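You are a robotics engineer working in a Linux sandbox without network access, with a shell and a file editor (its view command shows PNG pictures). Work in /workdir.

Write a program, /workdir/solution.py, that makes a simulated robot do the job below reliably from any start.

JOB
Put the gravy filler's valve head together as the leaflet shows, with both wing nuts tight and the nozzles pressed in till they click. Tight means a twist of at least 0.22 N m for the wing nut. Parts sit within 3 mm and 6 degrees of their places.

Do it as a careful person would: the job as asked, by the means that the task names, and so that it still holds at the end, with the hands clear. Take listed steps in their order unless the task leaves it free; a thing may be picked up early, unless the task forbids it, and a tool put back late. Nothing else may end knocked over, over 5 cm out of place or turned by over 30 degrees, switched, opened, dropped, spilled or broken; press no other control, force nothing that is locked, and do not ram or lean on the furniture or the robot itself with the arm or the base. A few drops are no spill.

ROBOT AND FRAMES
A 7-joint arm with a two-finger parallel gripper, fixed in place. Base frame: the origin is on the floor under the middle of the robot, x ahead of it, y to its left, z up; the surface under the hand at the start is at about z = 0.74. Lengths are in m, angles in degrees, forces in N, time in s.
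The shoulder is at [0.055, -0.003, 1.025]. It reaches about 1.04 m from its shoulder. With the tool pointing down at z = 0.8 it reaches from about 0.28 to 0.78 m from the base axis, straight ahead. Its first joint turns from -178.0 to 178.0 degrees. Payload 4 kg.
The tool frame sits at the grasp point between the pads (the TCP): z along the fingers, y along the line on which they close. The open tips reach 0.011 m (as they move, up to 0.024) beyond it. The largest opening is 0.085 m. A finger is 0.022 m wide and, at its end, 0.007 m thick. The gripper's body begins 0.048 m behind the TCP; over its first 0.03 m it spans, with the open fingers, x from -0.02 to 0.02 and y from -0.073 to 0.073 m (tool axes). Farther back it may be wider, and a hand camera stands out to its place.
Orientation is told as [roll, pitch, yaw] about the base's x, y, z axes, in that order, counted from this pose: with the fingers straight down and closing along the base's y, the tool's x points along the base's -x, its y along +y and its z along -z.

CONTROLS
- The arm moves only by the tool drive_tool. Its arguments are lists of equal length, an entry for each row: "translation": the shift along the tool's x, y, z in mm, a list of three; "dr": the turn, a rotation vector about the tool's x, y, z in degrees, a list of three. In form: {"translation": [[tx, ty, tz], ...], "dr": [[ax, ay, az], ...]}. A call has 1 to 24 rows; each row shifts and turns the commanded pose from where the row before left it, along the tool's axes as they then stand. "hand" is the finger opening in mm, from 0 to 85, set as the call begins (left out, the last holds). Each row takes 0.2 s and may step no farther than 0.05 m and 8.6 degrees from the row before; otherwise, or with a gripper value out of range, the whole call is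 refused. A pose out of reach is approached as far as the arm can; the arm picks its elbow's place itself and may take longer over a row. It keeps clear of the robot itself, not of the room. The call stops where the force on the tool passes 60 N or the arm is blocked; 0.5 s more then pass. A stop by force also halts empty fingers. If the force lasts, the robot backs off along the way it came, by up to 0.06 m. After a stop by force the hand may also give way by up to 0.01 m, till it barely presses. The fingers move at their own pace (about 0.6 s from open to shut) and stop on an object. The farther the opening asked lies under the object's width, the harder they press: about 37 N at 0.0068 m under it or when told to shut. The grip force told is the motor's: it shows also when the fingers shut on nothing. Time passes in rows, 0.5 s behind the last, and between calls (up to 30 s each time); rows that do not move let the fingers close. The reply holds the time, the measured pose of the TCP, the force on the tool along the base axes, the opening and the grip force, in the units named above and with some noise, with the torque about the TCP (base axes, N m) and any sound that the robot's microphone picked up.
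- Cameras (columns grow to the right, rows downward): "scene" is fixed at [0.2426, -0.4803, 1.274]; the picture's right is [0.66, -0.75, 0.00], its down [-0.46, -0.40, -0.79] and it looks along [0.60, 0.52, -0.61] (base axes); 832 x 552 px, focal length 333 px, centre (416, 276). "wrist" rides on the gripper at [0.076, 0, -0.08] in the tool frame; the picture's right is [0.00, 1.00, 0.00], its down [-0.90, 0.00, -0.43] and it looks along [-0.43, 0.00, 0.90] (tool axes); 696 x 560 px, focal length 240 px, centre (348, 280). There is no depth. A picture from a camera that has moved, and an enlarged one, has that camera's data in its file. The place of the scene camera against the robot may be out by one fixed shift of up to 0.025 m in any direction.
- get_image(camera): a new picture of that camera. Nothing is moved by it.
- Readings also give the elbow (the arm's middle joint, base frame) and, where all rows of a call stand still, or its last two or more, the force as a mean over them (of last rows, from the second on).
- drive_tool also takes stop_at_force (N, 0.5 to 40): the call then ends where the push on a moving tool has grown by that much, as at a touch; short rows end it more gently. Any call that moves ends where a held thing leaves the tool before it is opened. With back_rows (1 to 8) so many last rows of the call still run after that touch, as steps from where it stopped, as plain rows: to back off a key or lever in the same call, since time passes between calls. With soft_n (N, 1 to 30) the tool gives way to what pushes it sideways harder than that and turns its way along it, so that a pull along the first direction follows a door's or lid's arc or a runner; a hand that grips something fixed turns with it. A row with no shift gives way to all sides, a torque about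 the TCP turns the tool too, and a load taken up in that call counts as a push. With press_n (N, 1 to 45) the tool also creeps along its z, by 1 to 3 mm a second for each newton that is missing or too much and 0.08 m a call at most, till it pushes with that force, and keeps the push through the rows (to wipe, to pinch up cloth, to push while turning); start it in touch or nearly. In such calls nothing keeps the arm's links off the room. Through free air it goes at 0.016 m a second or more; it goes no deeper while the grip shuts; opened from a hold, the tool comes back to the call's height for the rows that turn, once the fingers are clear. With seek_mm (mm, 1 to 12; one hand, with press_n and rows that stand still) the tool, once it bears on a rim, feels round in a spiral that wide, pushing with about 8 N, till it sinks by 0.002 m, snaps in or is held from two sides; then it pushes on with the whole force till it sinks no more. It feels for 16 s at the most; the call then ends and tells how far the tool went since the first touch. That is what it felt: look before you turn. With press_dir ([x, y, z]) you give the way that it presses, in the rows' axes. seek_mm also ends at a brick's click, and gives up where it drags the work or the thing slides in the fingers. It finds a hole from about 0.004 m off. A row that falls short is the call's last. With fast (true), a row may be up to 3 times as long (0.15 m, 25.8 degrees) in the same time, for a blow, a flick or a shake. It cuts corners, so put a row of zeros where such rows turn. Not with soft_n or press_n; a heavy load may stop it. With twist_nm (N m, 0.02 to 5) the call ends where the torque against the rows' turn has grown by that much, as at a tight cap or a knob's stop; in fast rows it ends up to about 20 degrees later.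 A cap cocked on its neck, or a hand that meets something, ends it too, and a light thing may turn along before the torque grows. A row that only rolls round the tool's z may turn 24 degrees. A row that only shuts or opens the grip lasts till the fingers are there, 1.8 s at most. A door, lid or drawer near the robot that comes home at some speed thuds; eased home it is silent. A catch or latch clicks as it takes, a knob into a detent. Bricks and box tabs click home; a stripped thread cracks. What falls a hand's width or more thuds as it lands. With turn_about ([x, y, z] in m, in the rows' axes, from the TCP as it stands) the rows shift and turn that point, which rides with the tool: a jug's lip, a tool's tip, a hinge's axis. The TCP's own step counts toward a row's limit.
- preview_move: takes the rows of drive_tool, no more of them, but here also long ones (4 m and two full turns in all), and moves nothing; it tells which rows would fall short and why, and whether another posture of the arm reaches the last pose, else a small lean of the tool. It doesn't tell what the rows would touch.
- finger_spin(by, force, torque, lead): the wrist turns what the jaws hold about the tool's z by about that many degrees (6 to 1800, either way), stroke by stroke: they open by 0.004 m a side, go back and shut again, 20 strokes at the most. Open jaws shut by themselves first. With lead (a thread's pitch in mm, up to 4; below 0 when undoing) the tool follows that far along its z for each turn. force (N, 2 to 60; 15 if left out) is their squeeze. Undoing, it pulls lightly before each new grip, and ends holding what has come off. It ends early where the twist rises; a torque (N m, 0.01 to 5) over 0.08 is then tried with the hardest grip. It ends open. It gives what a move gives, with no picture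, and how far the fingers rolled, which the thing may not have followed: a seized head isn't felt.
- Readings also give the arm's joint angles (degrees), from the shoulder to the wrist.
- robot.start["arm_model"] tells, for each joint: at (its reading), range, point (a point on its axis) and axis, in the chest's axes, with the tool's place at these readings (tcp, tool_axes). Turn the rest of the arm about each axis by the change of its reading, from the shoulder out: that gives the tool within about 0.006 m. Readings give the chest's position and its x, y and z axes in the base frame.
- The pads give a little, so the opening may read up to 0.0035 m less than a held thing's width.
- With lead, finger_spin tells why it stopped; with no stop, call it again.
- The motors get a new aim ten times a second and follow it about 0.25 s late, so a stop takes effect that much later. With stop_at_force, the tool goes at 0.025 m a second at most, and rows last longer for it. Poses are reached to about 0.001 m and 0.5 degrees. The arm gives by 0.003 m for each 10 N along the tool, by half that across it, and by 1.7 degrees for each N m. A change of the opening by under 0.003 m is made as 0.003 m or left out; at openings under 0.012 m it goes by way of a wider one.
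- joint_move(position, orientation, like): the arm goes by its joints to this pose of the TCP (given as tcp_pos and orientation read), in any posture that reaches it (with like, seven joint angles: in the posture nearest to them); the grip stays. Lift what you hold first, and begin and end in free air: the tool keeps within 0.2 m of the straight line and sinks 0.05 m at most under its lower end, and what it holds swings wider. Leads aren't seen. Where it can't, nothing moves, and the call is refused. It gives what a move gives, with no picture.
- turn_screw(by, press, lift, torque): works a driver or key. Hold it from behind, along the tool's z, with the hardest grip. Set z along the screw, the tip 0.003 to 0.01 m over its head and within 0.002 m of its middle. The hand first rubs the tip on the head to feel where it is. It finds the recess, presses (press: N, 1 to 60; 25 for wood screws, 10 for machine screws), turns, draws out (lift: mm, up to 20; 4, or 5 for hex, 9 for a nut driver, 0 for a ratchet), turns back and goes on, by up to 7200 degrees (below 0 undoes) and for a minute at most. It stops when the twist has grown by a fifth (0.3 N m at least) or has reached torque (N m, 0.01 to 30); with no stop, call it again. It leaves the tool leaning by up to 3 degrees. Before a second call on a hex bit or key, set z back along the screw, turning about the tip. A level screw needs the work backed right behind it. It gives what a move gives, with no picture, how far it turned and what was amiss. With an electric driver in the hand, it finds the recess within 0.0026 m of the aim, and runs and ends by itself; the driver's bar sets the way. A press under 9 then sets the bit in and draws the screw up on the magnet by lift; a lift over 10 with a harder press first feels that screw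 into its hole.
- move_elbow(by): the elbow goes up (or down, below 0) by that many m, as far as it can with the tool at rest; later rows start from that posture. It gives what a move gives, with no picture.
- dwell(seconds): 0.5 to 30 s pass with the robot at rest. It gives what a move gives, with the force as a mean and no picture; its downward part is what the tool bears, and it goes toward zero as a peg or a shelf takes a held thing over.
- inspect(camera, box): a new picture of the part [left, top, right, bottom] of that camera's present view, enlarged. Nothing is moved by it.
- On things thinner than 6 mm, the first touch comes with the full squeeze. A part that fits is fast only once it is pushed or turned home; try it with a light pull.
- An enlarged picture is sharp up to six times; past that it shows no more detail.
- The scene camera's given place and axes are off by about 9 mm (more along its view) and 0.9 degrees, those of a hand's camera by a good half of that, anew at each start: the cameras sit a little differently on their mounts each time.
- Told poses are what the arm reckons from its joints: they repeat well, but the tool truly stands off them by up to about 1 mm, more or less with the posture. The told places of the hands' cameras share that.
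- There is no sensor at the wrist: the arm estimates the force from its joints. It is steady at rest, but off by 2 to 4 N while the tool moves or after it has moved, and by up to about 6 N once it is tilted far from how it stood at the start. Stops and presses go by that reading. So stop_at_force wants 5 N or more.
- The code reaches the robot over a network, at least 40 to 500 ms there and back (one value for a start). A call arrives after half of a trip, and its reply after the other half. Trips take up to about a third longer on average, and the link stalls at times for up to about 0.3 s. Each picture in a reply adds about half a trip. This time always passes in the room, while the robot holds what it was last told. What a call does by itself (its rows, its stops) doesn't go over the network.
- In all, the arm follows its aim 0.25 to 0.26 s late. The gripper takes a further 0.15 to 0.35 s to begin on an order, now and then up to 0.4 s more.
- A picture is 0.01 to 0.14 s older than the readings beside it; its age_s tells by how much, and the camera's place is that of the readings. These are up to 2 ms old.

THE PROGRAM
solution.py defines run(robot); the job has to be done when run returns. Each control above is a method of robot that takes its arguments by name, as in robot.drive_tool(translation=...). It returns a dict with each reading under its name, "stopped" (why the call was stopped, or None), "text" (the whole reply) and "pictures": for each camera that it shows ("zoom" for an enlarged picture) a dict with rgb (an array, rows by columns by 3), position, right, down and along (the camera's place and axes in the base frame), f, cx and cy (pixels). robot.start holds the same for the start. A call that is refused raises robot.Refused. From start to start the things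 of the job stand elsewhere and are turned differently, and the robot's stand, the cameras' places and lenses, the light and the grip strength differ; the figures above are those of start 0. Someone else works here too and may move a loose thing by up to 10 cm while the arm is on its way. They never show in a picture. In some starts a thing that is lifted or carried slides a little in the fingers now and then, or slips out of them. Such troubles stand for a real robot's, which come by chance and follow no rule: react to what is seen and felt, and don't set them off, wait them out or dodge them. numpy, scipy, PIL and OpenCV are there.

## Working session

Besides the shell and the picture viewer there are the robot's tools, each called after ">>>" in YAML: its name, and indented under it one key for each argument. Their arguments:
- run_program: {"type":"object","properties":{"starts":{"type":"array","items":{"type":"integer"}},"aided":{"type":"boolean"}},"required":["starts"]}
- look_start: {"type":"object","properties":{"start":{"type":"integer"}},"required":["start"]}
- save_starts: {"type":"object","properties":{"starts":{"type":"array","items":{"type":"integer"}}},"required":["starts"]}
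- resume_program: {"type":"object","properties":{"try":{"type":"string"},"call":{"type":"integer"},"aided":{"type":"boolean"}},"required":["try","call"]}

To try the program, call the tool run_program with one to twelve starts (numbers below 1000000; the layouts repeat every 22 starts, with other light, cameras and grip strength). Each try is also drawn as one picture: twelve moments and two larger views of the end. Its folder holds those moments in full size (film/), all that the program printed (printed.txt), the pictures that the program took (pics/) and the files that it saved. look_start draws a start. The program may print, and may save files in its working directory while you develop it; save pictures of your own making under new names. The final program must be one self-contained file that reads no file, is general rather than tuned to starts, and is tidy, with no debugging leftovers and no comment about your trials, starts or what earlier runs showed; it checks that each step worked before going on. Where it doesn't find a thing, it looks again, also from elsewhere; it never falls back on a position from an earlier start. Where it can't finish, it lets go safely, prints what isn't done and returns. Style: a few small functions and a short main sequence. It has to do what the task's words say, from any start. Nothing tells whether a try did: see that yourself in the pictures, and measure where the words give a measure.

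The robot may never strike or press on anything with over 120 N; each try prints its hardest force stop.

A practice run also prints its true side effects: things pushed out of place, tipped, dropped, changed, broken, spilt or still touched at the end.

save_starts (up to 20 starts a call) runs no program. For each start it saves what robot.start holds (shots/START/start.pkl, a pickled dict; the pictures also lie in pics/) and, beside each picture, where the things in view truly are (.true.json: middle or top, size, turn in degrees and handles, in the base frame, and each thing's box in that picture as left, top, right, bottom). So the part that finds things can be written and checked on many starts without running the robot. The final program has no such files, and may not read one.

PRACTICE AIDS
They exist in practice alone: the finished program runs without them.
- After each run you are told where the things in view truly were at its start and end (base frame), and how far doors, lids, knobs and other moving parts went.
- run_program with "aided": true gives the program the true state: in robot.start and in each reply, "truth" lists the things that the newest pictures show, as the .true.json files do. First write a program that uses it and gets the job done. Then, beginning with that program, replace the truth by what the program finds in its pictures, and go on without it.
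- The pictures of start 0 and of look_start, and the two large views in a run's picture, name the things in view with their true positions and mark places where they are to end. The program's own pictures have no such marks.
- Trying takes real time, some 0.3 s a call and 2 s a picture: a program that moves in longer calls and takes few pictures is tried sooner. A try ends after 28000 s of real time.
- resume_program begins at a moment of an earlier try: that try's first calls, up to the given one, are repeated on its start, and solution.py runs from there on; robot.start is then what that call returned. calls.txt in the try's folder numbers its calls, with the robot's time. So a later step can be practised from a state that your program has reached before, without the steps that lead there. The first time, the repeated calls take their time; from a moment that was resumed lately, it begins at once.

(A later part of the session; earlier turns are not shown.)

>>> run_program:
  starts: [0,1,2,3,4,5,6,7,8,9,10]
  aided: true

```text
start 0: the program ran to its end; ended at 188 s after 136 calls; force stops 0; side effects: none; picture: runs/015_start0/film.png
truly, at the start (base frame, m): valve seat middle [0.616, 0.265, 0.769], turned 89.0 degrees; valve seat middle [0.486, 0.42, 0.751], turned -177.0 degrees; valve seat middle [0.744, 0.173, 0.758], turned 67.0 degrees; poppet middle [0.743, 0.445, 0.759], turned -62.0 degrees; poppet middle [0.461, 0.184, 0.759], turned -74.0 degrees; poppet middle [0.441, 0.084, 0.759], turned -107.0 degrees; spring middle [0.771, 0.318, 0.753], turned 102.0 degrees; spring middle [0.491, 0.286, 0.753], turned -49.0 degrees; spring middle [0.761, 0.029, 0.753], turned 95.0 degrees; sight tube middle [0.466, -0.301, 0.783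], turned 147.0 degrees; sight tube middle [0.54, -0.429, 0.765], turned 62.0 degrees; sight tube middle [0.595, -0.334, 0.783], turned -101.0 degrees; head cover middle [0.701, 0.013, 0.758], turned 89.0 degrees; wing nut middle [0.766, -0.294, 0.749], turned 98.0 degrees; wing nut middle [0.618, -0.175, 0.752], turned -5.0 degrees; nozzle middle [0.676, -0.174, 0.752], turned 84.0 degrees
truly, at the end (base frame, m): valve seat middle [0.616, 0.265, 0.769], turned 89.0 degrees; valve seat middle [0.486, 0.42, 0.751], turned -177.0 degrees; valve seat middle [0.744, 0.173, 0.758], turned 67.0 degrees; poppet middle [0.743, 0.445, 0.759], turned -62.0 degrees; poppet middle [0.461, 0.184, 0.759], turned -74.0 degrees; poppet middle [0.441, 0.084, 0.759], turned -107.0 degrees; spring middle [0.771, 0.318, 0.753], turned 102.0 degrees; spring middle [0.491, 0.286, 0.753], turned -49.0 degrees; spring middle [0.761, 0.029, 0.753], turned 95.0 degrees; sight tube middle [0.466, -0.301, 0.783], turned 147.0 degrees; sight tube middle [0.54, -0.429, 0.765], turned 62.0 degrees; sight tube middle [0.595, -0.334, 0.783], turned -101.0 degrees; head cover middle [0.701, 0.013, 0.758], turned 89.0 degrees; wing nut middle [0.766, -0.294, 0.749], turned 98.0 degrees; wing nut middle [0.618, -0.175, 0.752], turned -5.0 degrees; nozzle middle [0.676, -0.174, 0.752], turned 84.0 degrees
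err 1.9 j3 70.4 body [550.    0.1 740. ] -90.0 16

start 1: the program ran to its end; ended at 225 s after 136 calls; force stops 0; side effects: none; picture: runs/015_start1/film.png
truly, at the start (base frame, m): valve seat middle [0.77, 0.398, 0.751], turned 96.0 degrees; valve seat middle [0.528, 0.274, 0.751], turned -129.0 degrees; valve seat middle [0.473, 0.135, 0.751], turned -153.0 degrees; poppet middle [0.404, 0.571, 0.759], turned -166.0 degrees; poppet middle [0.419, 0.179, 0.759], turned -41.0 degrees; poppet middle [0.741, 0.239, 0.759], turned -16.0 degrees; spring middle [0.661, 0.536, 0.753], turned -17.0 degrees; spring middle [0.65, 0.303, 0.771], turned 32.0 degrees; spring middle [0.548, 0.357, 0.771], turned 162.0 degrees; sight tube middle [0.634, -0.05, 0.76], turned -117.0 degrees; sight tube middle [0.661, -0.158, 0.783], turned -116.0 degrees; sight tube middle [0.62, -0.228, 0.783], turned 98.0 degrees; head cover middle [0.7, 0.085, 0.758], turned 82.0 degrees; wing nut middle [0.463, -0.17, 0.749], turned 25.0 degrees; wing nut middle [0.557, -0.337, 0.767], turned -9.0 degrees; nozzle middle [0.354, -0.23, 0.752], turned -35.0 degrees
truly, at the end (base frame, m): valve seat middle [0.77, 0.398, 0.751], turned 96.0 degrees; valve seat middle [0.528, 0.274, 0.751], turned -129.0 degrees; valve seat middle [0.473, 0.135, 0.751], turned -153.0 degrees; poppet middle [0.404, 0.571, 0.759], turned -166.0 degrees; poppet middle [0.419, 0.179, 0.759], turned -41.0 degrees; poppet middle [0.741, 0.239, 0.759], turned -16.0 degrees; spring middle [0.661, 0.536, 0.753], turned -17.0 degrees; spring middle [0.65, 0.303, 0.771], turned 32.0 degrees; spring middle [0.548, 0.357, 0.771], turned 162.0 degrees; sight tube middle [0.634, -0.05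, 0.76], turned -117.0 degrees; sight tube middle [0.661, -0.158, 0.783], turned -116.0 degrees; sight tube middle [0.62, -0.228, 0.783], turned 98.0 degrees; head cover middle [0.7, 0.085, 0.758], turned 82.0 degrees; wing nut middle [0.463, -0.17, 0.749], turned 25.0 degrees; wing nut middle [0.557, -0.337, 0.767], turned -9.0 degrees; nozzle middle [0.354, -0.23, 0.752], turned -35.0 degrees
err 1.5 j3 57.8 body [550.3  99.9 739.6] -90.05 16

start 2: the program ran to its end; ended at 171 s after 136 calls; force stops 0; side effects: none; picture: runs/015_start2/film.png
truly, at the start (base frame, m): valve seat middle [0.536, 0.435, 0.769], turned 148.0 degrees; valve seat middle [0.459, 0.313, 0.751], turned -18.0 degrees; valve seat middle [0.458, 0.196, 0.751], turned -76.0 degrees; poppet middle [0.737, 0.25, 0.759], turned -2.0 degrees; poppet middle [0.67, 0.561, 0.759], turned -48.0 degrees; poppet middle [0.736, 0.201, 0.759], turned -169.0 degrees; spring middle [0.746, 0.161, 0.753], turned 34.0 degrees; spring middle [0.486, 0.253, 0.753], turned -44.0 degrees; spring middle [0.473, 0.146, 0.753], turned -151.0 degrees; sight tube middle [0.626, -0.04, 0.76], turned -178.0 degrees; sight tube middle [0.572, -0.161, 0.783], turned 61.0 degrees; sight tube middle [0.49, -0.218, 0.765], turned 55.0 degrees; head cover middle [0.675, 0.1, 0.758], turned -90.0 degrees; wing nut middle [0.617, 0.169, 0.749], turned -148.0 degrees; wing nut middle [0.804, -0.269, 0.749], turned -85.0 degrees; nozzle middle [0.683, -0.054, 0.753], turned 139.0 degrees
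truly, at the end (base frame, m): valve seat middle [0.536, 0.435, 0.769], turned 148.0 degrees; valve seat middle [0.459, 0.313, 0.751], turned -18.0 degrees; valve seat middle [0.458, 0.196, 0.751], turned -76.0 degrees; poppet middle [0.737, 0.25, 0.759], turned -2.0 degrees; poppet middle [0.67, 0.561, 0.759], turned -48.0 degrees; poppet middle [0.736, 0.201, 0.759], turned -169.0 degrees; spring middle [0.746, 0.161, 0.753], turned 34.0 degrees; spring middle [0.473, 0.146, 0.753], turned -151.0 degrees; sight tube middle [0.626, -0.04, 0.76], turned -178.0 degrees; sight tube middle [0.572, -0.161, 0.783], turned 61.0 degrees; sight tube middle [0.49, -0.218, 0.765], turned 55.0 degrees; head cover middle [0.675, 0.1, 0.758], turned -90.0 degrees; wing nut middle [0.617, 0.169, 0.749], turned -148.0 degrees; wing nut middle [0.804, -0.269, 0.749], turned -85.0 degrees; nozzle middle [0.683, -0.054, 0.753], turned 139.0 degrees; nozzle middle [0.816, -0.229, 0.752], turned -16.0 degrees
err 1.9 j3 57.7 body [549.8 100.7 740.2] -90.01 16

start 3: the program ran to its end; ended at 221 s after 135 calls; force stops 0; side effects: none; picture: runs/015_start3/film.png
truly, at the start (base frame, m): valve seat middle [0.677, 0.338, 0.769], turned -76.0 degrees; valve seat middle [0.614, 0.442, 0.751], turned -169.0 degrees; valve seat middle [0.579, 0.276, 0.769], turned -173.0 degrees; poppet middle [0.567, 0.142, 0.763], turned 4.0 degrees; poppet middle [0.411, 0.222, 0.759], turned 68.0 degrees; poppet middle [0.813, 0.382, 0.759], turned 177.0 degrees; spring middle [0.754, 0.167, 0.753], turned 51.0 degrees; spring middle [0.77, 0.241, 0.753], turned 134.0 degrees; spring middle [0.497, 0.436, 0.753], turned 55.0 degrees; sight tube middle [0.629,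 -0.329, 0.783], turned 33.0 degrees; sight tube middle [0.801, -0.301, 0.76], turned -82.0 degrees; sight tube middle [0.49, -0.181, 0.765], turned 146.0 degrees; head cover middle [0.717, -0.01, 0.758], turned -106.0 degrees; wing nut middle [0.632, -0.273, 0.767], turned 9.0 degrees; wing nut middle [0.477, -0.077, 0.749], turned 136.0 degrees; nozzle middle [0.416, -0.209, 0.752], turned -56.0 degrees
truly, at the end (base frame, m): valve seat middle [0.677, 0.338, 0.769], turned -76.0 degrees; valve seat middle [0.614, 0.442, 0.751], turned -169.0 degrees; valve seat middle [0.579, 0.276, 0.769], turned -173.0 degrees; poppet middle [0.567, 0.142, 0.763], turned 4.0 degrees; poppet middle [0.411, 0.222, 0.759], turned 68.0 degrees; poppet middle [0.813, 0.382, 0.759], turned 177.0 degrees; spring middle [0.754, 0.167, 0.753], turned 51.0 degrees; spring middle [0.77, 0.241, 0.753], turned 134.0 degrees; spring middle [0.497, 0.436, 0.753], turned 55.0 degrees; sight tube middle [0.629, -0.329, 0.783], turned 33.0 degrees; sight tube middle [0.801, -0.301, 0.76], turned -82.0 degrees; sight tube middle [0.49, -0.181, 0.765], turned 146.0 degrees; head cover middle [0.717, -0.01, 0.758], turned -106.0 degrees; wing nut middle [0.632, -0.273, 0.767], turned 9.0 degrees; wing nut middle [0.477, -0.077, 0.749], turned 136.0 degrees; nozzle middle [0.416, -0.209, 0.752], turned -56.0 degrees
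err 1.6 j3 67.9 body [550.   -0.4 740.2] -90.06 16

start 4: the program ran to its end; ended at 193 s after 136 calls; force stops 0; side effects: none; picture: runs/015_start4/film.png
truly, at the start (base frame, m): valve seat middle [0.696, 0.442, 0.769], turned -118.0 degrees; valve seat middle [0.635, 0.146, 0.755], turned -86.0 degrees; valve seat middle [0.486, 0.025, 0.751], turned 151.0 degrees; poppet middle [0.445, 0.273, 0.759], turned -79.0 degrees; poppet middle [0.676, 0.204, 0.759], turned -108.0 degrees; poppet middle [0.835, 0.348, 0.759], turned -51.0 degrees; spring middle [0.592, 0.497, 0.753], turned -122.0 degrees; spring middle [0.469, 0.244, 0.749], turned -86.0 degrees; spring middle [0.747, 0.063, 0.753], turned -128.0 degrees; sight tube middle [0.568, -0.391, 0.765], turned 19.0 degrees; sight tube middle [0.772, -0.258, 0.765], turned 75.0 degrees; sight tube middle [0.65, -0.42, 0.76], turned 7.0 degrees; head cover middle [0.676, 0.029, 0.758], turned -89.0 degrees; wing nut middle [0.565, -0.112, 0.749], turned 12.0 degrees; wing nut middle [0.755, -0.369, 0.749], turned -150.0 degrees; nozzle middle [0.426, -0.038, 0.752], turned -2.0 degrees
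truly, at the end (base frame, m): valve seat middle [0.696, 0.442, 0.769], turned -118.0 degrees; valve seat middle [0.635, 0.146, 0.755], turned -86.0 degrees; valve seat middle [0.486, 0.025, 0.751], turned 151.0 degrees; poppet middle [0.445, 0.273, 0.759], turned -79.0 degrees; poppet middle [0.676, 0.204, 0.759], turned -108.0 degrees; poppet middle [0.835, 0.348, 0.759], turned -51.0 degrees; spring middle [0.592, 0.497, 0.753], turned -122.0 degrees; spring middle [0.469, 0.244, 0.749], turned -86.0 degrees; spring middle [0.747, 0.063, 0.753], turned -128.0 degrees; sight tube middle [0.568, -0.391, 0.765], turned 19.0 degrees; sight tube middle [0.772, -0.258, 0.765], turned 75.0 degrees; sight tube middle [0.65, -0.42, 0.76], turned 7.0 degrees; head cover middle [0.676, 0.029, 0.758], turned -89.0 degrees; wing nut middle [0.565, -0.112, 0.749], turned 12.0 degrees; wing nut middle [0.755, -0.369, 0.749], turned -150.0 degrees; nozzle middle [0.426, -0.038, 0.752], turned -2.0 degrees
err 1.6 j3 54.5 body [549.9  50.  740.5] -90.05 16

start 5: the program ran to its end; ended at 182 s after 136 calls; force stops 0; side effects: none; picture: runs/015_start5/film.png
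truly, at the start (base frame, m): valve seat middle [0.662, 0.088, 0.769], turned -149.0 degrees; valve seat middle [0.741, 0.238, 0.751], turned 163.0 degrees; valve seat middle [0.489, -0.127, 0.751], turned -159.0 degrees; poppet middle [0.588, 0.294, 0.759], turned -3.0 degrees; poppet middle [0.71, -0.063, 0.759], turned 10.0 degrees; poppet middle [0.419, -0.153, 0.759], turned 170.0 degrees; spring middle [0.724, 0.011, 0.771], turned -91.0 degrees; spring middle [0.489, 0.075, 0.753], turned -55.0 degrees; spring middle [0.612, 0.08, 0.771], turned 4.0 degrees; sight tube middle [0.593, -0.667, 0.765], turned -154.0 degrees; sight tube middle [0.766, -0.618, 0.765], turned 83.0 degrees; sight tube middle [0.642, -0.367, 0.765], turned -74.0 degrees; head cover middle [0.719, -0.23, 0.758], turned -90.0 degrees; wing nut middle [0.488, -0.34, 0.749], turned 63.0 degrees; wing nut middle [0.563, -0.532, 0.767], turned -63.0 degrees; nozzle middle [0.803, -0.44, 0.752], turned 98.0 degrees
truly, at the end (base frame, m): valve seat middle [0.662, 0.088, 0.769], turned -149.0 degrees; valve seat middle [0.741, 0.238, 0.751], turned 163.0 degrees; valve seat middle [0.489, -0.127, 0.751], turned -159.0 degrees; poppet middle [0.588, 0.294, 0.759], turned -3.0 degrees; poppet middle [0.71, -0.063, 0.759], turned 10.0 degrees; poppet middle [0.419, -0.153, 0.759], turned 170.0 degrees; spring middle [0.724, 0.011, 0.771], turned -91.0 degrees; spring middle [0.489, 0.075, 0.753], turned -55.0 degrees; spring middle [0.612, 0.08, 0.771], turned 4.0 degrees; sight tube middle [0.593, -0.667, 0.765], turned -154.0 degrees; sight tube middle [0.766, -0.618, 0.765], turned 83.0 degrees; sight tube middle [0.642, -0.367, 0.765], turned -74.0 degrees; head cover middle [0.719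, -0.23, 0.758], turned -90.0 degrees; wing nut middle [0.488, -0.34, 0.749], turned 63.0 degrees; wing nut middle [0.563, -0.532, 0.767], turned -63.0 degrees; nozzle middle [0.803, -0.44, 0.752], turned 98.0 degrees
err 1.7 j3 45.0 body [ 549.6 -200.9  740.5] -90.05 16

start 6: the program ran to its end; ended at 165 s after 136 calls; force stops 0; side effects: none; picture: runs/015_start6/film.png
truly, at the start (base frame, m): valve seat middle [0.688, 0.332, 0.769], turned 33.0 degrees; valve seat middle [0.604, 0.173, 0.755], turned 149.0 degrees; valve seat middle [0.495, 0.285, 0.751], turned -165.0 degrees; poppet middle [0.42, 0.357, 0.759], turned -108.0 degrees; poppet middle [0.636, 0.437, 0.759], turned -65.0 degrees; poppet middle [0.397, 0.153, 0.759], turned -158.0 degrees; spring middle [0.711, 0.254, 0.771], turned 17.0 degrees; spring middle [0.671, 0.198, 0.771], turned 135.0 degrees; spring middle [0.72, 0.466, 0.753], turned 35.0 degrees; sight tube middle [0.644, -0.45, 0.765], turned 102.0 degrees; sight tube middle [0.751, -0.153, 0.765], turned 170.0 degrees; sight tube middle [0.653, -0.236, 0.782], turned 50.0 degrees; head cover middle [0.714, 0.045, 0.758], turned -78.0 degrees; wing nut middle [0.633, -0.157, 0.749], turned -176.0 degrees; wing nut middle [0.487, -0.233, 0.749], turned -180.0 degrees; nozzle middle [0.441, -0.374, 0.752], turned -109.0 degrees
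truly, at the end (base frame, m): valve seat middle [0.688, 0.332, 0.769], turned 33.0 degrees; valve seat middle [0.604, 0.173, 0.755], turned 149.0 degrees; valve seat middle [0.495, 0.285, 0.751], turned -165.0 degrees; poppet middle [0.42, 0.357, 0.759], turned -108.0 degrees; poppet middle [0.636, 0.437, 0.759], turned -65.0 degrees; poppet middle [0.397, 0.153, 0.759], turned -158.0 degrees; spring middle [0.711, 0.254, 0.771], turned 17.0 degrees; spring middle [0.671, 0.198, 0.771], turned 135.0 degrees; spring middle [0.72, 0.466, 0.753], turned 35.0 degrees; sight tube middle [0.644, -0.45, 0.765], turned 102.0 degrees; sight tube middle [0.751, -0.153, 0.765], turned 170.0 degrees; sight tube middle [0.653, -0.236, 0.782], turned 50.0 degrees; head cover middle [0.714, 0.045, 0.758], turned -78.0 degrees; wing nut middle [0.633, -0.157, 0.749], turned -176.0 degrees; wing nut middle [0.487, -0.233, 0.749], turned -180.0 degrees; nozzle middle [0.441, -0.374, 0.752], turned -109.0 degrees
err 1.6 j3 69.2 body [549.6  -0.8 740.4] -89.97 16

start 7: the program ran to its end; ended at 170 s after 136 calls; force stops 0; side effects: none; picture: runs/015_start7/film.png
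truly, at the start (base frame, m): valve seat middle [0.578, 0.455, 0.751], turned -178.0 degrees; valve seat middle [0.566, 0.201, 0.755], turned 64.0 degrees; valve seat middle [0.446, 0.436, 0.751], turned 23.0 degrees; poppet middle [0.596, 0.173, 0.752], turned -113.0 degrees; poppet middle [0.413, 0.149, 0.759], turned 112.0 degrees; poppet middle [0.456, 0.181, 0.752], turned -69.0 degrees; spring middle [0.641, 0.312, 0.771], turned 34.0 degrees; spring middle [0.804, 0.257, 0.753], turned 78.0 degrees; spring middle [0.643, 0.424, 0.771], turned 63.0 degrees; sight tube middle [0.54, -0.157, 0.76], turned 131.0 degrees; sight tube middle [0.617, -0.259, 0.783], turned -3.0 degrees; sight tube middle [0.476, -0.404, 0.765], turned 26.0 degrees; head cover middle [0.665, -0.017, 0.758], turned -104.0 degrees; wing nut middle [0.505, -0.284, 0.753], turned 135.0 degrees; wing nut middle [0.738, -0.176, 0.752], turned 136.0 degrees; nozzle middle [0.792, -0.301, 0.752], turned -170.0 degrees
truly, at the end (base frame, m): valve seat middle [0.578, 0.455, 0.751], turned -178.0 degrees; valve seat middle [0.566, 0.201, 0.755], turned 64.0 degrees; valve seat middle [0.446, 0.436, 0.751], turned 23.0 degrees; poppet middle [0.596, 0.173, 0.752], turned -113.0 degrees; poppet middle [0.413, 0.149, 0.759], turned 112.0 degrees; poppet middle [0.456, 0.181, 0.752], turned -69.0 degrees; spring middle [0.641, 0.312, 0.771], turned 34.0 degrees; spring middle [0.804, 0.257, 0.753], turned 78.0 degrees; spring middle [0.643, 0.424, 0.771], turned 63.0 degrees; sight tube middle [0.54, -0.157, 0.76], turned 131.0 degrees; sight tube middle [0.617, -0.259, 0.783], turned -3.0 degrees; sight tube middle [0.476, -0.404, 0.765], turned 26.0 degrees; head cover middle [0.665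, -0.017, 0.758], turned -104.0 degrees; wing nut middle [0.505, -0.284, 0.753], turned 135.0 degrees; wing nut middle [0.738, -0.176, 0.752], turned 136.0 degrees; nozzle middle [0.792, -0.301, 0.752], turned -170.0 degrees
err 1.9 j3 86.8 body [549.8   1.1 740.3] -89.84 16

start 8: the program ran to its end; ended at 224 s after 139 calls; force stops 0; side effects: none; picture: runs/015_start8/film.png
truly, at the start (base frame, m): valve seat middle [0.551, 0.042, 0.755], turned 6.0 degrees; valve seat middle [0.492, 0.17, 0.755], turned -89.0 degrees; valve seat middle [0.614, -0.05, 0.751], turned -10.0 degrees; poppet middle [0.454, 0.335, 0.759], turned -88.0 degrees; poppet middle [0.617, 0.396, 0.759], turned 59.0 degrees; poppet middle [0.746, -0.223, 0.759], turned -168.0 degrees; spring middle [0.735, 0.092, 0.771], turned 123.0 degrees; spring middle [0.458, 0.284, 0.753], turned 155.0 degrees; spring middle [0.481, 0.109, 0.753], turned -51.0 degrees; sight tube middle [0.475, -0.342, 0.765], turned 145.0 degrees; sight tube middle [0.588, -0.342, 0.783], turned -21.0 degrees; sight tube middle [0.677, -0.362, 0.783], turned -134.0 degrees; head cover middle [0.675, -0.092, 0.758], turned -90.0 degrees; wing nut middle [0.516, -0.561, 0.749], turned -130.0 degrees; nozzle middle [0.827, -0.456, 0.752], turned -105.0 degrees; nozzle middle [0.67, -0.251, 0.752], turned -30.0 degrees
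truly, at the end (base frame, m): valve seat middle [0.551, 0.042, 0.755], turned 6.0 degrees; valve seat middle [0.492, 0.17, 0.755], turned -89.0 degrees; valve seat middle [0.614, -0.05, 0.751], turned -10.0 degrees; poppet middle [0.454, 0.335, 0.759], turned -88.0 degrees; poppet middle [0.617, 0.396, 0.759], turned 59.0 degrees; poppet middle [0.746, -0.223, 0.759], turned -168.0 degrees; spring middle [0.735, 0.092, 0.771], turned 123.0 degrees; spring middle [0.458, 0.284, 0.753], turned 155.0 degrees; spring middle [0.481, 0.109, 0.753], turned -51.0 degrees; sight tube middle [0.475, -0.342, 0.765], turned 145.0 degrees; sight tube middle [0.588, -0.342, 0.783], turned -21.0 degrees; sight tube middle [0.677, -0.362, 0.783], turned -134.0 degrees; head cover middle [0.675, -0.092, 0.758], turned -90.0 degrees; wing nut middle [0.516, -0.561, 0.749], turned -130.0 degrees; nozzle middle [0.827, -0.456, 0.752], turned -105.0 degrees; nozzle middle [0.67, -0.251, 0.752], turned -30.0 degrees
err 2.0 j3 41.8 body [ 549.2 -100.1  740.3] -90.05 17

start 9: the program ran to its end; ended at 183 s after 135 calls; force stops 0; side effects: none; picture: runs/015_start9/film.png
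truly, at the start (base frame, m): valve seat middle [0.721, 0.104, 0.751], turned -140.0 degrees; valve seat middle [0.479, 0.222, 0.755], turned 89.0 degrees; valve seat middle [0.492, 0.339, 0.755], turned 83.0 degrees; poppet middle [0.688, 0.095, 0.759], turned -51.0 degrees; poppet middle [0.895, 0.223, 0.759], turned 130.0 degrees; poppet middle [0.618, 0.426, 0.752], turned 144.0 degrees; spring middle [0.697, 0.397, 0.753], turned -165.0 degrees; spring middle [0.669, 0.349, 0.771], turned -99.0 degrees; spring middle [0.526, 0.132, 0.753], turned 34.0 degrees; sight tube middle [0.672, -0.084, 0.76], turned 113.0 degrees; sight tube middle [0.737, -0.489, 0.765], turned -32.0 degrees; sight tube middle [0.47, -0.444, 0.76], turned -75.0 degrees; head cover middle [0.737, -0.067, 0.758], turned -84.0 degrees; wing nut middle [0.527, -0.331, 0.767], turned 170.0 degrees; wing nut middle [0.662, -0.193, 0.749], turned -156.0 degrees; nozzle middle [0.41, -0.106, 0.752], turned 22.0 degrees
truly, at the end (base frame, m): valve seat middle [0.721, 0.104, 0.751], turned -140.0 degrees; valve seat middle [0.479, 0.222, 0.755], turned 89.0 degrees; valve seat middle [0.492, 0.339, 0.755], turned 83.0 degrees; poppet middle [0.688, 0.095, 0.759], turned -51.0 degrees; poppet middle [0.895, 0.223, 0.759], turned 130.0 degrees; poppet middle [0.618, 0.426, 0.752], turned 144.0 degrees; spring middle [0.697, 0.397, 0.753], turned -165.0 degrees; spring middle [0.669, 0.349, 0.771], turned -99.0 degrees; sight tube middle [0.672, -0.084, 0.76], turned 113.0 degrees; sight tube middle [0.737, -0.489, 0.765], turned -32.0 degrees; sight tube middle [0.47, -0.444, 0.76], turned -75.0 degrees; head cover middle [0.737, -0.067, 0.758], turned -84.0 degrees; wing nut middle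 [0.527, -0.331, 0.767], turned 170.0 degrees; wing nut middle [0.662, -0.193, 0.749], turned -156.0 degrees; nozzle middle [0.909, -0.33, 0.752], turned -63.0 degrees; drying board middle [0.632, 0.278, 0.749], turned -94.0 degrees
err 2.0 j3 31.9 body [600.6 -50.2 740.4] -90.03 16

start 10: the program ran to its end; ended at 167 s after 136 calls; force stops 0; side effects: none; picture: runs/015_start10/film.png
truly, at the start (base frame, m): valve seat middle [0.49, 0.16, 0.751], turned 35.0 degrees; valve seat middle [0.482, 0.081, 0.751], turned 100.0 degrees; valve seat middle [0.539, 0.463, 0.751], turned -79.0 degrees; poppet middle [0.788, 0.427, 0.759], turned -125.0 degrees; poppet middle [0.376, 0.28, 0.759], turned -97.0 degrees; poppet middle [0.469, -0.033, 0.752], turned 85.0 degrees; spring middle [0.646, 0.314, 0.771], turned -108.0 degrees; spring middle [0.617, 0.065, 0.753], turned -33.0 degrees; spring middle [0.762, 0.38, 0.753], turned 121.0 degrees; sight tube middle [0.675, -0.448, 0.765], turned -53.0 degrees; sight tube middle [0.652, -0.123, 0.76], turned 46.0 degrees; sight tube middle [0.473, -0.265, 0.76], turned -91.0 degrees; head cover middle [0.71, -0.009, 0.758], turned -85.0 degrees; wing nut middle [0.588, -0.253, 0.767], turned 90.0 degrees; wing nut middle [0.504, -0.322, 0.753], turned 41.0 degrees; nozzle middle [0.824, -0.24, 0.752], turned -46.0 degrees
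truly, at the end (base frame, m): valve seat middle [0.49, 0.16, 0.751], turned 35.0 degrees; valve seat middle [0.482, 0.081, 0.751], turned 100.0 degrees; valve seat middle [0.539, 0.463, 0.751], turned -79.0 degrees; poppet middle [0.788, 0.427, 0.759], turned -125.0 degrees; poppet middle [0.376, 0.28, 0.759], turned -97.0 degrees; poppet middle [0.469, -0.033, 0.752], turned 85.0 degrees; spring middle [0.646, 0.314, 0.771], turned -108.0 degrees; spring middle [0.617, 0.065, 0.753], turned -33.0 degrees; spring middle [0.762, 0.38, 0.753], turned 121.0 degrees; sight tube middle [0.675, -0.448, 0.765], turned -53.0 degrees; sight tube middle [0.652, -0.123, 0.76], turned 46.0 degrees; sight tube middle [0.473, -0.265, 0.76], turned -91.0 degrees; head cover middle [0.71, -0.009, 0.758], turned -85.0 degrees; wing nut middle [0.588, -0.253, 0.767], turned 90.0 degrees; wing nut middle [0.504, -0.322, 0.753], turned 41.0 degrees; nozzle middle [0.824, -0.24, 0.752], turned -46.0 degrees
err 1.6 j3 74.1 body [548.9   0.3 740.2] -89.97 16
```

>>> run_program:
  starts: [11,12,13,14,15,16,17,18,19,20,21]
  aided: true

```text
start 11: the program ran to its end; ended at 183 s after 136 calls; force stops 0; side effects: none; picture: runs/016_start11/film.png
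truly, at the start (base frame, m): valve seat middle [0.499, 0.374, 0.757], turned 116.0 degrees; valve seat middle [0.792, 0.298, 0.751], turned 76.0 degrees; valve seat middle [0.685, 0.486, 0.751], turned 108.0 degrees; poppet middle [0.473, 0.12, 0.759], turned -20.0 degrees; poppet middle [0.761, 0.138, 0.759], turned -163.0 degrees; poppet middle [0.618, -0.015, 0.759], turned -159.0 degrees; spring middle [0.717, 0.344, 0.771], turned -77.0 degrees; spring middle [0.486, 0.487, 0.753], turned 101.0 degrees; spring middle [0.67, 0.324, 0.771], turned 1.0 degrees; sight tube middle [0.472, -0.067, 0.765], turned -118.0 degrees; sight tube middle [0.623, -0.414, 0.76], turned 176.0 degrees; sight tube middle [0.476, -0.298, 0.765], turned 16.0 degrees; head cover middle [0.675, 0.05, 0.758], turned -90.0 degrees; wing nut middle [0.528, -0.166, 0.767], turned -121.0 degrees; wing nut middle [0.703, -0.12, 0.749], turned 157.0 degrees; nozzle middle [0.369, -0.12, 0.752], turned 130.0 degrees
truly, at the end (base frame, m): valve seat middle [0.499, 0.374, 0.757], turned 116.0 degrees; valve seat middle [0.792, 0.298, 0.751], turned 76.0 degrees; valve seat middle [0.685, 0.486, 0.751], turned 108.0 degrees; poppet middle [0.473, 0.12, 0.759], turned -20.0 degrees; poppet middle [0.761, 0.138, 0.759], turned -163.0 degrees; poppet middle [0.618, -0.015, 0.759], turned -159.0 degrees; spring middle [0.717, 0.344, 0.771], turned -77.0 degrees; spring middle [0.486, 0.487, 0.753], turned 101.0 degrees; spring middle [0.67, 0.324, 0.771], turned 1.0 degrees; sight tube middle [0.472, -0.067, 0.765], turned -118.0 degrees; sight tube middle [0.623, -0.414, 0.76], turned 176.0 degrees; sight tube middle [0.476, -0.298, 0.765], turned 16.0 degrees; head cover middle [0.675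, 0.05, 0.758], turned -90.0 degrees; wing nut middle [0.528, -0.166, 0.767], turned -121.0 degrees; wing nut middle [0.703, -0.12, 0.749], turned 157.0 degrees; nozzle middle [0.369, -0.12, 0.752], turned 130.0 degrees
err 2.2 j3 56.6 body [550.2  49.4 740.2] -89.93 16

start 12: the program ran to its end; ended at 166 s after 136 calls; force stops 0; side effects: none; picture: runs/016_start12/film.png
truly, at the start (base frame, m): valve seat middle [0.347, -0.615, 0.751], turned -37.0 degrees; valve seat middle [0.383, -0.548, 0.755], turned 87.0 degrees; valve seat middle [0.585, -0.473, 0.751], turned 165.0 degrees; poppet middle [0.31, -0.739, 0.759], turned 12.0 degrees; poppet middle [0.24, -0.504, 0.759], turned 121.0 degrees; poppet middle [0.331, -0.79, 0.759], turned 62.0 degrees; spring middle [0.346, -0.658, 0.753], turned -83.0 degrees; spring middle [0.25, -0.626, 0.753], turned 150.0 degrees; spring middle [0.407, -0.593, 0.753], turned 54.0 degrees; sight tube middle [-0.267, -0.549, 0.76], turned 86.0 degrees; sight tube middle [0.124, -0.457, 0.765], turned 153.0 degrees; sight tube middle [-0.071, -0.686, 0.783], turned -88.0 degrees; head cover middle [0.2, -0.675, 0.758], turned -180.0 degrees; wing nut middle [-0.047, -0.769, 0.749], turned -113.0 degrees; wing nut middle [-0.112, -0.762, 0.752], turned 46.0 degrees; nozzle middle [0.194, -0.392, 0.752], turned 65.0 degrees
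truly, at the end (base frame, m): valve seat middle [0.347, -0.615, 0.751], turned -37.0 degrees; valve seat middle [0.383, -0.548, 0.755], turned 87.0 degrees; valve seat middle [0.585, -0.473, 0.751], turned 165.0 degrees; poppet middle [0.31, -0.739, 0.759], turned 12.0 degrees; poppet middle [0.24, -0.504, 0.759], turned 121.0 degrees; poppet middle [0.331, -0.79, 0.759], turned 62.0 degrees; spring middle [0.346, -0.658, 0.753], turned -83.0 degrees; spring middle [0.25, -0.626, 0.753], turned 150.0 degrees; spring middle [0.407, -0.593, 0.753], turned 54.0 degrees; sight tube middle [-0.267, -0.549, 0.76], turned 86.0 degrees; sight tube middle [0.124, -0.457, 0.765], turned 153.0 degrees; sight tube middle [-0.071, -0.686, 0.783], turned -88.0 degrees; head cover middle [0.2, -0.675, 0.758], turned -180.0 degrees; wing nut middle [-0.047, -0.769, 0.749], turned -113.0 degrees; wing nut middle [-0.112, -0.762, 0.752], turned 46.0 degrees; nozzle middle [0.194, -0.392, 0.752], turned 65.0 degrees
err 1.6 j3 47.5 body [ 200.1 -549.5  740.2] -179.99 16

start 13: the program ran to its end; ended at 176 s after 136 calls; force stops 0; side effects: none; picture: runs/016_start13/film.png
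truly, at the start (base frame, m): valve seat middle [0.575, 0.216, 0.751], turned -51.0 degrees; valve seat middle [0.603, 0.409, 0.769], turned -81.0 degrees; valve seat middle [0.746, 0.221, 0.751], turned -151.0 degrees; poppet middle [0.453, 0.352, 0.759], turned 103.0 degrees; poppet middle [0.804, 0.402, 0.752], turned -140.0 degrees; poppet middle [0.383, 0.147, 0.759], turned 139.0 degrees; spring middle [0.596, 0.328, 0.771], turned -114.0 degrees; spring middle [0.492, 0.443, 0.753], turned -64.0 degrees; spring middle [0.78, 0.467, 0.753], turned -18.0 degrees; sight tube middle [0.533, -0.4, 0.765], turned 179.0 degrees; sight tube middle [0.66, -0.229, 0.783], turned 134.0 degrees; sight tube middle [0.61, -0.392, 0.765], turned 76.0 degrees; head cover middle [0.696, 0.031, 0.758], turned 126.0 degrees; wing nut middle [0.48, -0.25, 0.749], turned -57.0 degrees; wing nut middle [0.772, -0.37, 0.749], turned 96.0 degrees; nozzle middle [0.388, -0.243, 0.752], turned -83.0 degrees
truly, at the end (base frame, m): valve seat middle [0.575, 0.216, 0.751], turned -51.0 degrees; valve seat middle [0.603, 0.409, 0.769], turned -81.0 degrees; valve seat middle [0.746, 0.221, 0.751], turned -151.0 degrees; poppet middle [0.453, 0.352, 0.759], turned 103.0 degrees; poppet middle [0.804, 0.402, 0.752], turned -140.0 degrees; poppet middle [0.383, 0.147, 0.759], turned 139.0 degrees; spring middle [0.596, 0.328, 0.771], turned -114.0 degrees; spring middle [0.492, 0.443, 0.753], turned -64.0 degrees; spring middle [0.78, 0.467, 0.753], turned -18.0 degrees; sight tube middle [0.533, -0.4, 0.765], turned 179.0 degrees; sight tube middle [0.66, -0.229, 0.783], turned 134.0 degrees; sight tube middle [0.61, -0.392, 0.765], turned 76.0 degrees; head cover middle [0.696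, 0.031, 0.758], turned 126.0 degrees; wing nut middle [0.48, -0.25, 0.749], turned -57.0 degrees; wing nut middle [0.772, -0.37, 0.749], turned 96.0 degrees; nozzle middle [0.388, -0.243, 0.752], turned -83.0 degrees
err 1.9 j3 52.5 body [550.6  49.8 740.4] -90.03 16

start 14: the program ran to its end; ended at 212 s after 135 calls; force stops 0; side effects: none; picture: runs/016_start14/film.png
truly, at the start (base frame, m): valve seat middle [0.567, 0.497, 0.751], turned -174.0 degrees; valve seat middle [0.481, 0.371, 0.755], turned -89.0 degrees; valve seat middle [0.588, 0.267, 0.769], turned 1.0 degrees; poppet middle [0.482, 0.246, 0.759], turned 70.0 degrees; poppet middle [0.752, 0.189, 0.759], turned -19.0 degrees; poppet middle [0.77, 0.35, 0.759], turned -155.0 degrees; spring middle [0.601, 0.205, 0.749], turned 132.0 degrees; spring middle [0.456, 0.342, 0.753], turned -111.0 degrees; spring middle [0.491, 0.052, 0.753], turned 67.0 degrees; sight tube middle [0.686, 0.168, 0.76], turned -179.0 degrees; sight tube middle [0.643, -0.42, 0.76], turned -178.0 degrees; sight tube middle [0.475, -0.252, 0.765], turned -53.0 degrees; head cover middle [0.625, 0.034, 0.753], turned 91.0 degrees; wing nut middle [0.557, -0.393, 0.749], turned 126.0 degrees; wing nut middle [0.38, -0.301, 0.749], turned 114.0 degrees; nozzle middle [0.405, -0.365, 0.752], turned -93.0 degrees
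truly, at the end (base frame, m): valve seat middle [0.567, 0.497, 0.751], turned -174.0 degrees; valve seat middle [0.481, 0.371, 0.755], turned -89.0 degrees; valve seat middle [0.588, 0.267, 0.769], turned 1.0 degrees; poppet middle [0.482, 0.246, 0.759], turned 70.0 degrees; poppet middle [0.77, 0.35, 0.759], turned -155.0 degrees; spring middle [0.601, 0.205, 0.749], turned 132.0 degrees; spring middle [0.456, 0.342, 0.753], turned -111.0 degrees; spring middle [0.491, 0.052, 0.753], turned 67.0 degrees; sight tube middle [0.686, 0.168, 0.76], turned -179.0 degrees; sight tube middle [0.643, -0.42, 0.76], turned -178.0 degrees; sight tube middle [0.475, -0.252, 0.765], turned -53.0 degrees; head cover middle [0.625, 0.034, 0.753], turned 91.0 degrees; wing nut middle [0.557, -0.393, 0.749], turned 126.0 degrees; wing nut middle [0.38, -0.301, 0.749], turned 114.0 degrees; nozzle middle [0.405, -0.365, 0.752], turned -93.0 degrees; nozzle middle [0.826, -0.214, 0.752], turned 27.0 degrees
err 1.5 j3 59.9 body [550.3  49.9 740.1] -89.98 16

start 15: the program ran to its end; ended at 190 s after 136 calls; force stops 0; side effects: none; picture: runs/016_start15/film.png
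truly, at the start (base frame, m): valve seat middle [0.461, 0.32, 0.751], turned 136.0 degrees; valve seat middle [0.791, 0.308, 0.751], turned 9.0 degrees; valve seat middle [0.565, 0.221, 0.769], turned -159.0 degrees; poppet middle [0.612, 0.05, 0.759], turned 16.0 degrees; poppet middle [0.433, 0.094, 0.759], turned 40.0 degrees; poppet middle [0.648, 0.435, 0.759], turned -47.0 degrees; spring middle [0.753, 0.047, 0.753], turned 176.0 degrees; spring middle [0.716, 0.218, 0.771], turned 35.0 degrees; spring middle [0.484, 0.23, 0.753], turned -47.0 degrees; sight tube middle [0.548, -0.227, 0.76], turned -50.0 degrees; sight tube middle [0.69, -0.423, 0.783], turned -77.0 degrees; sight tube middle [0.731, -0.519, 0.765], turned -173.0 degrees; head cover middle [0.689, -0.007, 0.758], turned -87.0 degrees; wing nut middle [0.497, -0.346, 0.749], turned 145.0 degrees; wing nut middle [0.722, -0.35, 0.767], turned -105.0 degrees; nozzle middle [0.428, 0.029, 0.752], turned -132.0 degrees
truly, at the end (base frame, m): valve seat middle [0.461, 0.32, 0.751], turned 136.0 degrees; valve seat middle [0.791, 0.308, 0.751], turned 9.0 degrees; valve seat middle [0.565, 0.221, 0.769], turned -159.0 degrees; poppet middle [0.612, 0.05, 0.759], turned 16.0 degrees; poppet middle [0.433, 0.094, 0.759], turned 40.0 degrees; poppet middle [0.648, 0.435, 0.759], turned -47.0 degrees; spring middle [0.753, 0.047, 0.753], turned 176.0 degrees; spring middle [0.716, 0.218, 0.771], turned 35.0 degrees; spring middle [0.484, 0.23, 0.753], turned -47.0 degrees; sight tube middle [0.548, -0.227, 0.76], turned -50.0 degrees; sight tube middle [0.69, -0.423, 0.783], turned -77.0 degrees; sight tube middle [0.731, -0.519, 0.765], turned -173.0 degrees; head cover middle [0.689, -0.007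, 0.758], turned -87.0 degrees; wing nut middle [0.497, -0.346, 0.749], turned 145.0 degrees; wing nut middle [0.722, -0.35, 0.767], turned -105.0 degrees; nozzle middle [0.428, 0.029, 0.752], turned -132.0 degrees
err 1.9 j3 58.6 body [549.9 -50.4 740.4] -90.06 16

start 16: the program ran to its end; ended at 192 s after 136 calls; force stops 0; side effects: none; picture: runs/016_start16/film.png
truly, at the start (base frame, m): valve seat middle [0.64, 0.309, 0.769], turned -2.0 degrees; valve seat middle [0.463, 0.072, 0.751], turned 70.0 degrees; valve seat middle [0.729, 0.29, 0.769], turned 161.0 degrees; poppet middle [0.423, 0.258, 0.759], turned -171.0 degrees; poppet middle [0.489, 0.183, 0.759], turned -39.0 degrees; poppet middle [0.425, 0.339, 0.759], turned 33.0 degrees; spring middle [0.777, 0.175, 0.753], turned 55.0 degrees; spring middle [0.631, 0.073, 0.753], turned 92.0 degrees; spring middle [0.651, 0.356, 0.753], turned -23.0 degrees; sight tube middle [0.506, -0.31, 0.765], turned -158.0 degrees; sight tube middle [0.721, -0.32, 0.783], turned 89.0 degrees; sight tube middle [0.462, -0.229, 0.765], turned 132.0 degrees; head cover middle [0.716, -0.085, 0.758], turned -71.0 degrees; wing nut middle [0.585, -0.274, 0.749], turned -175.0 degrees; wing nut middle [0.589, -0.397, 0.767], turned -77.0 degrees; nozzle middle [0.655, -0.249, 0.752], turned 165.0 degrees
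truly, at the end (base frame, m): valve seat middle [0.64, 0.309, 0.769], turned -2.0 degrees; valve seat middle [0.463, 0.072, 0.751], turned 70.0 degrees; valve seat middle [0.729, 0.29, 0.769], turned 161.0 degrees; poppet middle [0.423, 0.258, 0.759], turned -171.0 degrees; poppet middle [0.489, 0.183, 0.759], turned -39.0 degrees; poppet middle [0.425, 0.339, 0.759], turned 33.0 degrees; spring middle [0.777, 0.175, 0.753], turned 55.0 degrees; spring middle [0.631, 0.073, 0.753], turned 92.0 degrees; sight tube middle [0.506, -0.31, 0.765], turned -158.0 degrees; sight tube middle [0.721, -0.32, 0.783], turned 89.0 degrees; sight tube middle [0.462, -0.229, 0.765], turned 132.0 degrees; head cover middle [0.716, -0.085, 0.758], turned -71.0 degrees; wing nut middle [0.585, -0.274, 0.749], turned -175.0 degrees; wing nut middle [0.589, -0.397, 0.767], turned -77.0 degrees; nozzle middle [0.655, -0.249, 0.752], turned 165.0 degrees; nozzle middle [0.371, -0.311, 0.752], turned 68.0 degrees
err 1.9 j3 78.6 body [ 549.4 -100.1  740.6] -90.02 16

start 17: the program ran to its end; ended at 178 s after 136 calls; force stops 0; side effects: none; picture: runs/016_start17/film.png
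truly, at the start (base frame, m): valve seat middle [0.476, 0.42, 0.755], turned -90.0 degrees; valve seat middle [0.455, 0.469, 0.751], turned 176.0 degrees; valve seat middle [0.795, 0.493, 0.751], turned 17.0 degrees; poppet middle [0.751, 0.128, 0.759], turned 145.0 degrees; poppet middle [0.547, 0.235, 0.752], turned 91.0 degrees; poppet middle [0.706, 0.572, 0.759], turned 76.0 degrees; spring middle [0.669, 0.495, 0.771], turned -177.0 degrees; spring middle [0.517, 0.293, 0.753], turned 78.0 degrees; spring middle [0.607, 0.259, 0.753], turned 89.0 degrees; sight tube middle [0.735, -0.048, 0.765], turned 1.0 degrees; sight tube middle [0.641, -0.257, 0.783], turned -101.0 degrees; sight tube middle [0.616, -0.339, 0.765], turned 8.0 degrees; head cover middle [0.667, 0.076, 0.758], turned -87.0 degrees; wing nut middle [0.589, -0.162, 0.767], turned -88.0 degrees; wing nut middle [0.497, -0.217, 0.749], turned -99.0 degrees; nozzle middle [0.52, -0.322, 0.752], turned -133.0 degrees
truly, at the end (base frame, m): valve seat middle [0.476, 0.42, 0.755], turned -90.0 degrees; valve seat middle [0.455, 0.469, 0.751], turned 176.0 degrees; valve seat middle [0.795, 0.493, 0.751], turned 17.0 degrees; poppet middle [0.751, 0.128, 0.759], turned 145.0 degrees; poppet middle [0.547, 0.235, 0.752], turned 91.0 degrees; poppet middle [0.706, 0.572, 0.759], turned 76.0 degrees; spring middle [0.669, 0.495, 0.771], turned -177.0 degrees; spring middle [0.517, 0.293, 0.753], turned 78.0 degrees; spring middle [0.607, 0.259, 0.753], turned 89.0 degrees; sight tube middle [0.735, -0.048, 0.765], turned 1.0 degrees; head cover middle [0.667, 0.076, 0.758], turned -87.0 degrees; wing nut middle [0.497, -0.217, 0.749], turned -99.0 degrees; nozzle middle [0.841, -0.178, 0.752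], turned -1.0 degrees; drying board middle [0.627, 0.408, 0.749], turned -93.0 degrees
err 1.5 j3 75.4 body [550.2  99.8 740.3] -89.96 16

start 18: the program ran to its end; ended at 185 s after 136 calls; force stops 0; side effects: none; picture: runs/016_start18/film.png
truly, at the start (base frame, m): valve seat middle [0.526, 0.367, 0.751], turned 122.0 degrees; valve seat middle [0.755, 0.009, 0.751], turned -2.0 degrees; valve seat middle [0.487, 0.096, 0.751], turned 9.0 degrees; poppet middle [0.8, 0.229, 0.759], turned -151.0 degrees; poppet middle [0.731, 0.059, 0.759], turned 92.0 degrees; poppet middle [0.643, 0.349, 0.759], turned -4.0 degrees; spring middle [0.667, 0.281, 0.771], turned 147.0 degrees; spring middle [0.638, 0.074, 0.753], turned -153.0 degrees; spring middle [0.774, 0.296, 0.753], turned -169.0 degrees; sight tube middle [0.567, -0.508, 0.783], turned -174.0 degrees; sight tube middle [0.479, -0.406, 0.76], turned -96.0 degrees; sight tube middle [0.615, -0.194, 0.76], turned 23.0 degrees; head cover middle [0.675, -0.1, 0.758], turned -90.0 degrees; wing nut middle [0.461, -0.489, 0.749], turned 124.0 degrees; wing nut middle [0.572, -0.334, 0.767], turned -16.0 degrees; nozzle middle [0.458, -0.048, 0.752], turned 140.0 degrees
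truly, at the end (base frame, m): valve seat middle [0.526, 0.367, 0.751], turned 122.0 degrees; valve seat middle [0.755, 0.009, 0.751], turned -2.0 degrees; valve seat middle [0.487, 0.096, 0.751], turned 9.0 degrees; poppet middle [0.8, 0.229, 0.759], turned -151.0 degrees; poppet middle [0.731, 0.059, 0.759], turned 92.0 degrees; poppet middle [0.643, 0.349, 0.759], turned -4.0 degrees; spring middle [0.667, 0.281, 0.771], turned 147.0 degrees; spring middle [0.638, 0.074, 0.753], turned -153.0 degrees; spring middle [0.774, 0.296, 0.753], turned -169.0 degrees; sight tube middle [0.567, -0.508, 0.783], turned -174.0 degrees; sight tube middle [0.615, -0.194, 0.76], turned 23.0 degrees; head cover middle [0.675, -0.1, 0.758], turned -90.0 degrees; wing nut middle [0.572, -0.334, 0.767], turned -16.0 degrees; nozzle middle [0.745, -0.177, 0.752], turned -71.0 degrees; nozzle middle [0.491, -0.213, 0.752], turned 21.0 degrees; drying board middle [0.63, 0.2, 0.749], turned -90.0 degrees
err 1.7 j3 47.7 body [ 550.  -100.6  740.5] -90.01 16

start 19: the program ran to its end; ended at 188 s after 136 calls; force stops 0; side effects: none; picture: runs/016_start19/film.png
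truly, at the start (base frame, m): valve seat middle [0.789, 0.375, 0.755], turned 84.0 degrees; valve seat middle [0.624, 0.367, 0.769], turned -121.0 degrees; valve seat middle [0.711, 0.333, 0.769], turned 161.0 degrees; poppet middle [0.564, 0.585, 0.759], turned 160.0 degrees; poppet middle [0.416, 0.507, 0.759], turned 103.0 degrees; poppet middle [0.455, 0.138, 0.759], turned -158.0 degrees; spring middle [0.609, 0.419, 0.771], turned -24.0 degrees; spring middle [0.487, 0.179, 0.749], turned -93.0 degrees; spring middle [0.756, 0.125, 0.753], turned 48.0 degrees; sight tube middle [0.458, 0.086, 0.76], turned 82.0 degrees; sight tube middle [0.675, -0.109, 0.783], turned -2.0 degrees; sight tube middle [0.671, -0.348, 0.765], turned 163.0 degrees; head cover middle [0.688, 0.078, 0.758], turned -93.0 degrees; wing nut middle [0.559, -0.19, 0.767], turned 43.0 degrees; wing nut middle [0.525, -0.319, 0.753], turned -155.0 degrees; nozzle middle [0.605, 0.016, 0.752], turned -169.0 degrees
truly, at the end (base frame, m): valve seat middle [0.789, 0.375, 0.755], turned 84.0 degrees; valve seat middle [0.624, 0.367, 0.769], turned -121.0 degrees; valve seat middle [0.711, 0.333, 0.769], turned 161.0 degrees; poppet middle [0.564, 0.585, 0.759], turned 160.0 degrees; poppet middle [0.416, 0.507, 0.759], turned 103.0 degrees; poppet middle [0.455, 0.138, 0.759], turned -158.0 degrees; spring middle [0.609, 0.419, 0.771], turned -24.0 degrees; spring middle [0.487, 0.179, 0.749], turned -93.0 degrees; spring middle [0.756, 0.125, 0.753], turned 48.0 degrees; sight tube middle [0.458, 0.086, 0.76], turned 82.0 degrees; sight tube middle [0.675, -0.109, 0.783], turned -2.0 degrees; sight tube middle [0.671, -0.348, 0.765], turned 163.0 degrees; head cover middle [0.688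, 0.078, 0.758], turned -93.0 degrees; nozzle middle [0.605, 0.016, 0.752], turned -169.0 degrees; nozzle middle [0.784, -0.251, 0.752], turned 129.0 degrees; nozzle middle [0.61, -0.064, 0.753], turned -39.0 degrees
err 1.3 j3 61.1 body [549.7  99.9 740.1] -90.09 16

start 20: the program ran to its end; ended at 227 s after 136 calls; force stops 0; side effects: none; picture: runs/016_start20/film.png
truly, at the start (base frame, m): valve seat middle [0.489, 0.077, 0.751], turned -2.0 degrees; valve seat middle [0.514, 0.154, 0.753], turned 103.0 degrees; valve seat middle [0.607, 0.373, 0.769], turned -78.0 degrees; poppet middle [0.451, 0.251, 0.759], turned -151.0 degrees; poppet middle [0.435, 0.337, 0.759], turned -161.0 degrees; poppet middle [0.795, 0.337, 0.759], turned 178.0 degrees; spring middle [0.73, 0.191, 0.771], turned -59.0 degrees; spring middle [0.747, 0.083, 0.753], turned -87.0 degrees; spring middle [0.627, 0.452, 0.753], turned 168.0 degrees; sight tube middle [0.789, -0.344, 0.765], turned -92.0 degrees; sight tube middle [0.458, -0.322, 0.76], turned 84.0 degrees; sight tube middle [0.46, -0.105, 0.765], turned 107.0 degrees; head cover middle [0.675, 0.0, 0.758], turned -90.0 degrees; wing nut middle [0.612, -0.134, 0.749], turned -52.0 degrees; wing nut middle [0.66, -0.14, 0.749], turned -17.0 degrees; nozzle middle [0.402, -0.083, 0.752], turned -145.0 degrees
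truly, at the end (base frame, m): valve seat middle [0.489, 0.077, 0.751], turned -2.0 degrees; valve seat middle [0.514, 0.154, 0.753], turned 103.0 degrees; valve seat middle [0.607, 0.373, 0.769], turned -78.0 degrees; poppet middle [0.451, 0.251, 0.759], turned -151.0 degrees; poppet middle [0.435, 0.337, 0.759], turned -161.0 degrees; poppet middle [0.795, 0.337, 0.759], turned 178.0 degrees; spring middle [0.73, 0.191, 0.771], turned -59.0 degrees; spring middle [0.747, 0.083, 0.753], turned -87.0 degrees; spring middle [0.627, 0.452, 0.753], turned 168.0 degrees; sight tube middle [0.789, -0.344, 0.765], turned -92.0 degrees; sight tube middle [0.458, -0.322, 0.76], turned 84.0 degrees; sight tube middle [0.46, -0.105, 0.765], turned 107.0 degrees; head cover middle [0.675, 0.0, 0.758], turned -90.0 degrees; wing nut middle [0.612, -0.134, 0.749], turned -52.0 degrees; wing nut middle [0.66, -0.14, 0.749], turned -17.0 degrees; nozzle middle [0.402, -0.083, 0.752], turned -145.0 degrees
err 2.3 j3 83.2 body [549.5   0.7 741.1] -90.03 16

start 21: the program ran to its end; ended at 185 s after 140 calls; force stops 0; side effects: none; picture: runs/016_start21/film.png
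truly, at the start (base frame, m): valve seat middle [0.776, 0.352, 0.751], turned 161.0 degrees; valve seat middle [0.528, 0.205, 0.757], turned 177.0 degrees; valve seat middle [0.473, 0.319, 0.751], turned 118.0 degrees; poppet middle [0.484, 0.523, 0.759], turned -50.0 degrees; poppet middle [0.757, 0.082, 0.759], turned -173.0 degrees; poppet middle [0.477, 0.215, 0.759], turned 130.0 degrees; spring middle [0.796, 0.414, 0.753], turned 23.0 degrees; spring middle [0.67, 0.44, 0.771], turned 102.0 degrees; spring middle [0.487, 0.386, 0.753], turned 42.0 degrees; sight tube middle [0.548, -0.255, 0.783], turned 88.0 degrees; sight tube middle [0.474, -0.274, 0.765], turned -83.0 degrees; sight tube middle [0.551, -0.395, 0.765], turned -116.0 degrees; head cover middle [0.67, 0.068, 0.758], turned -99.0 degrees; wing nut middle [0.656, -0.385, 0.749], turned -122.0 degrees; wing nut middle [0.484, -0.098, 0.752], turned 85.0 degrees; nozzle middle [0.836, -0.263, 0.752], turned 73.0 degrees
truly, at the end (base frame, m): valve seat middle [0.528, 0.205, 0.757], turned 177.0 degrees; valve seat middle [0.473, 0.319, 0.751], turned 118.0 degrees; poppet middle [0.484, 0.523, 0.759], turned -50.0 degrees; poppet middle [0.477, 0.215, 0.759], turned 130.0 degrees; spring middle [0.796, 0.414, 0.753], turned 23.0 degrees; spring middle [0.67, 0.44, 0.771], turned 102.0 degrees; spring middle [0.487, 0.386, 0.753], turned 42.0 degrees; sight tube middle [0.548, -0.255, 0.783], turned 88.0 degrees; sight tube middle [0.474, -0.274, 0.765], turned -83.0 degrees; sight tube middle [0.551, -0.395, 0.765], turned -116.0 degrees; wing nut middle [0.484, -0.098, 0.752], turned 85.0 degrees; nozzle middle [0.389, 0.054, 0.752], turned 44.0 degrees; nozzle middle [0.63, -0.318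, 0.77], turned -90.0 degrees; drying board middle [0.646, 0.337, 0.749], turned -90.0 degrees
err 2.0 j3 57.3 body [549.8  50.1 740.1] -89.99 16
```

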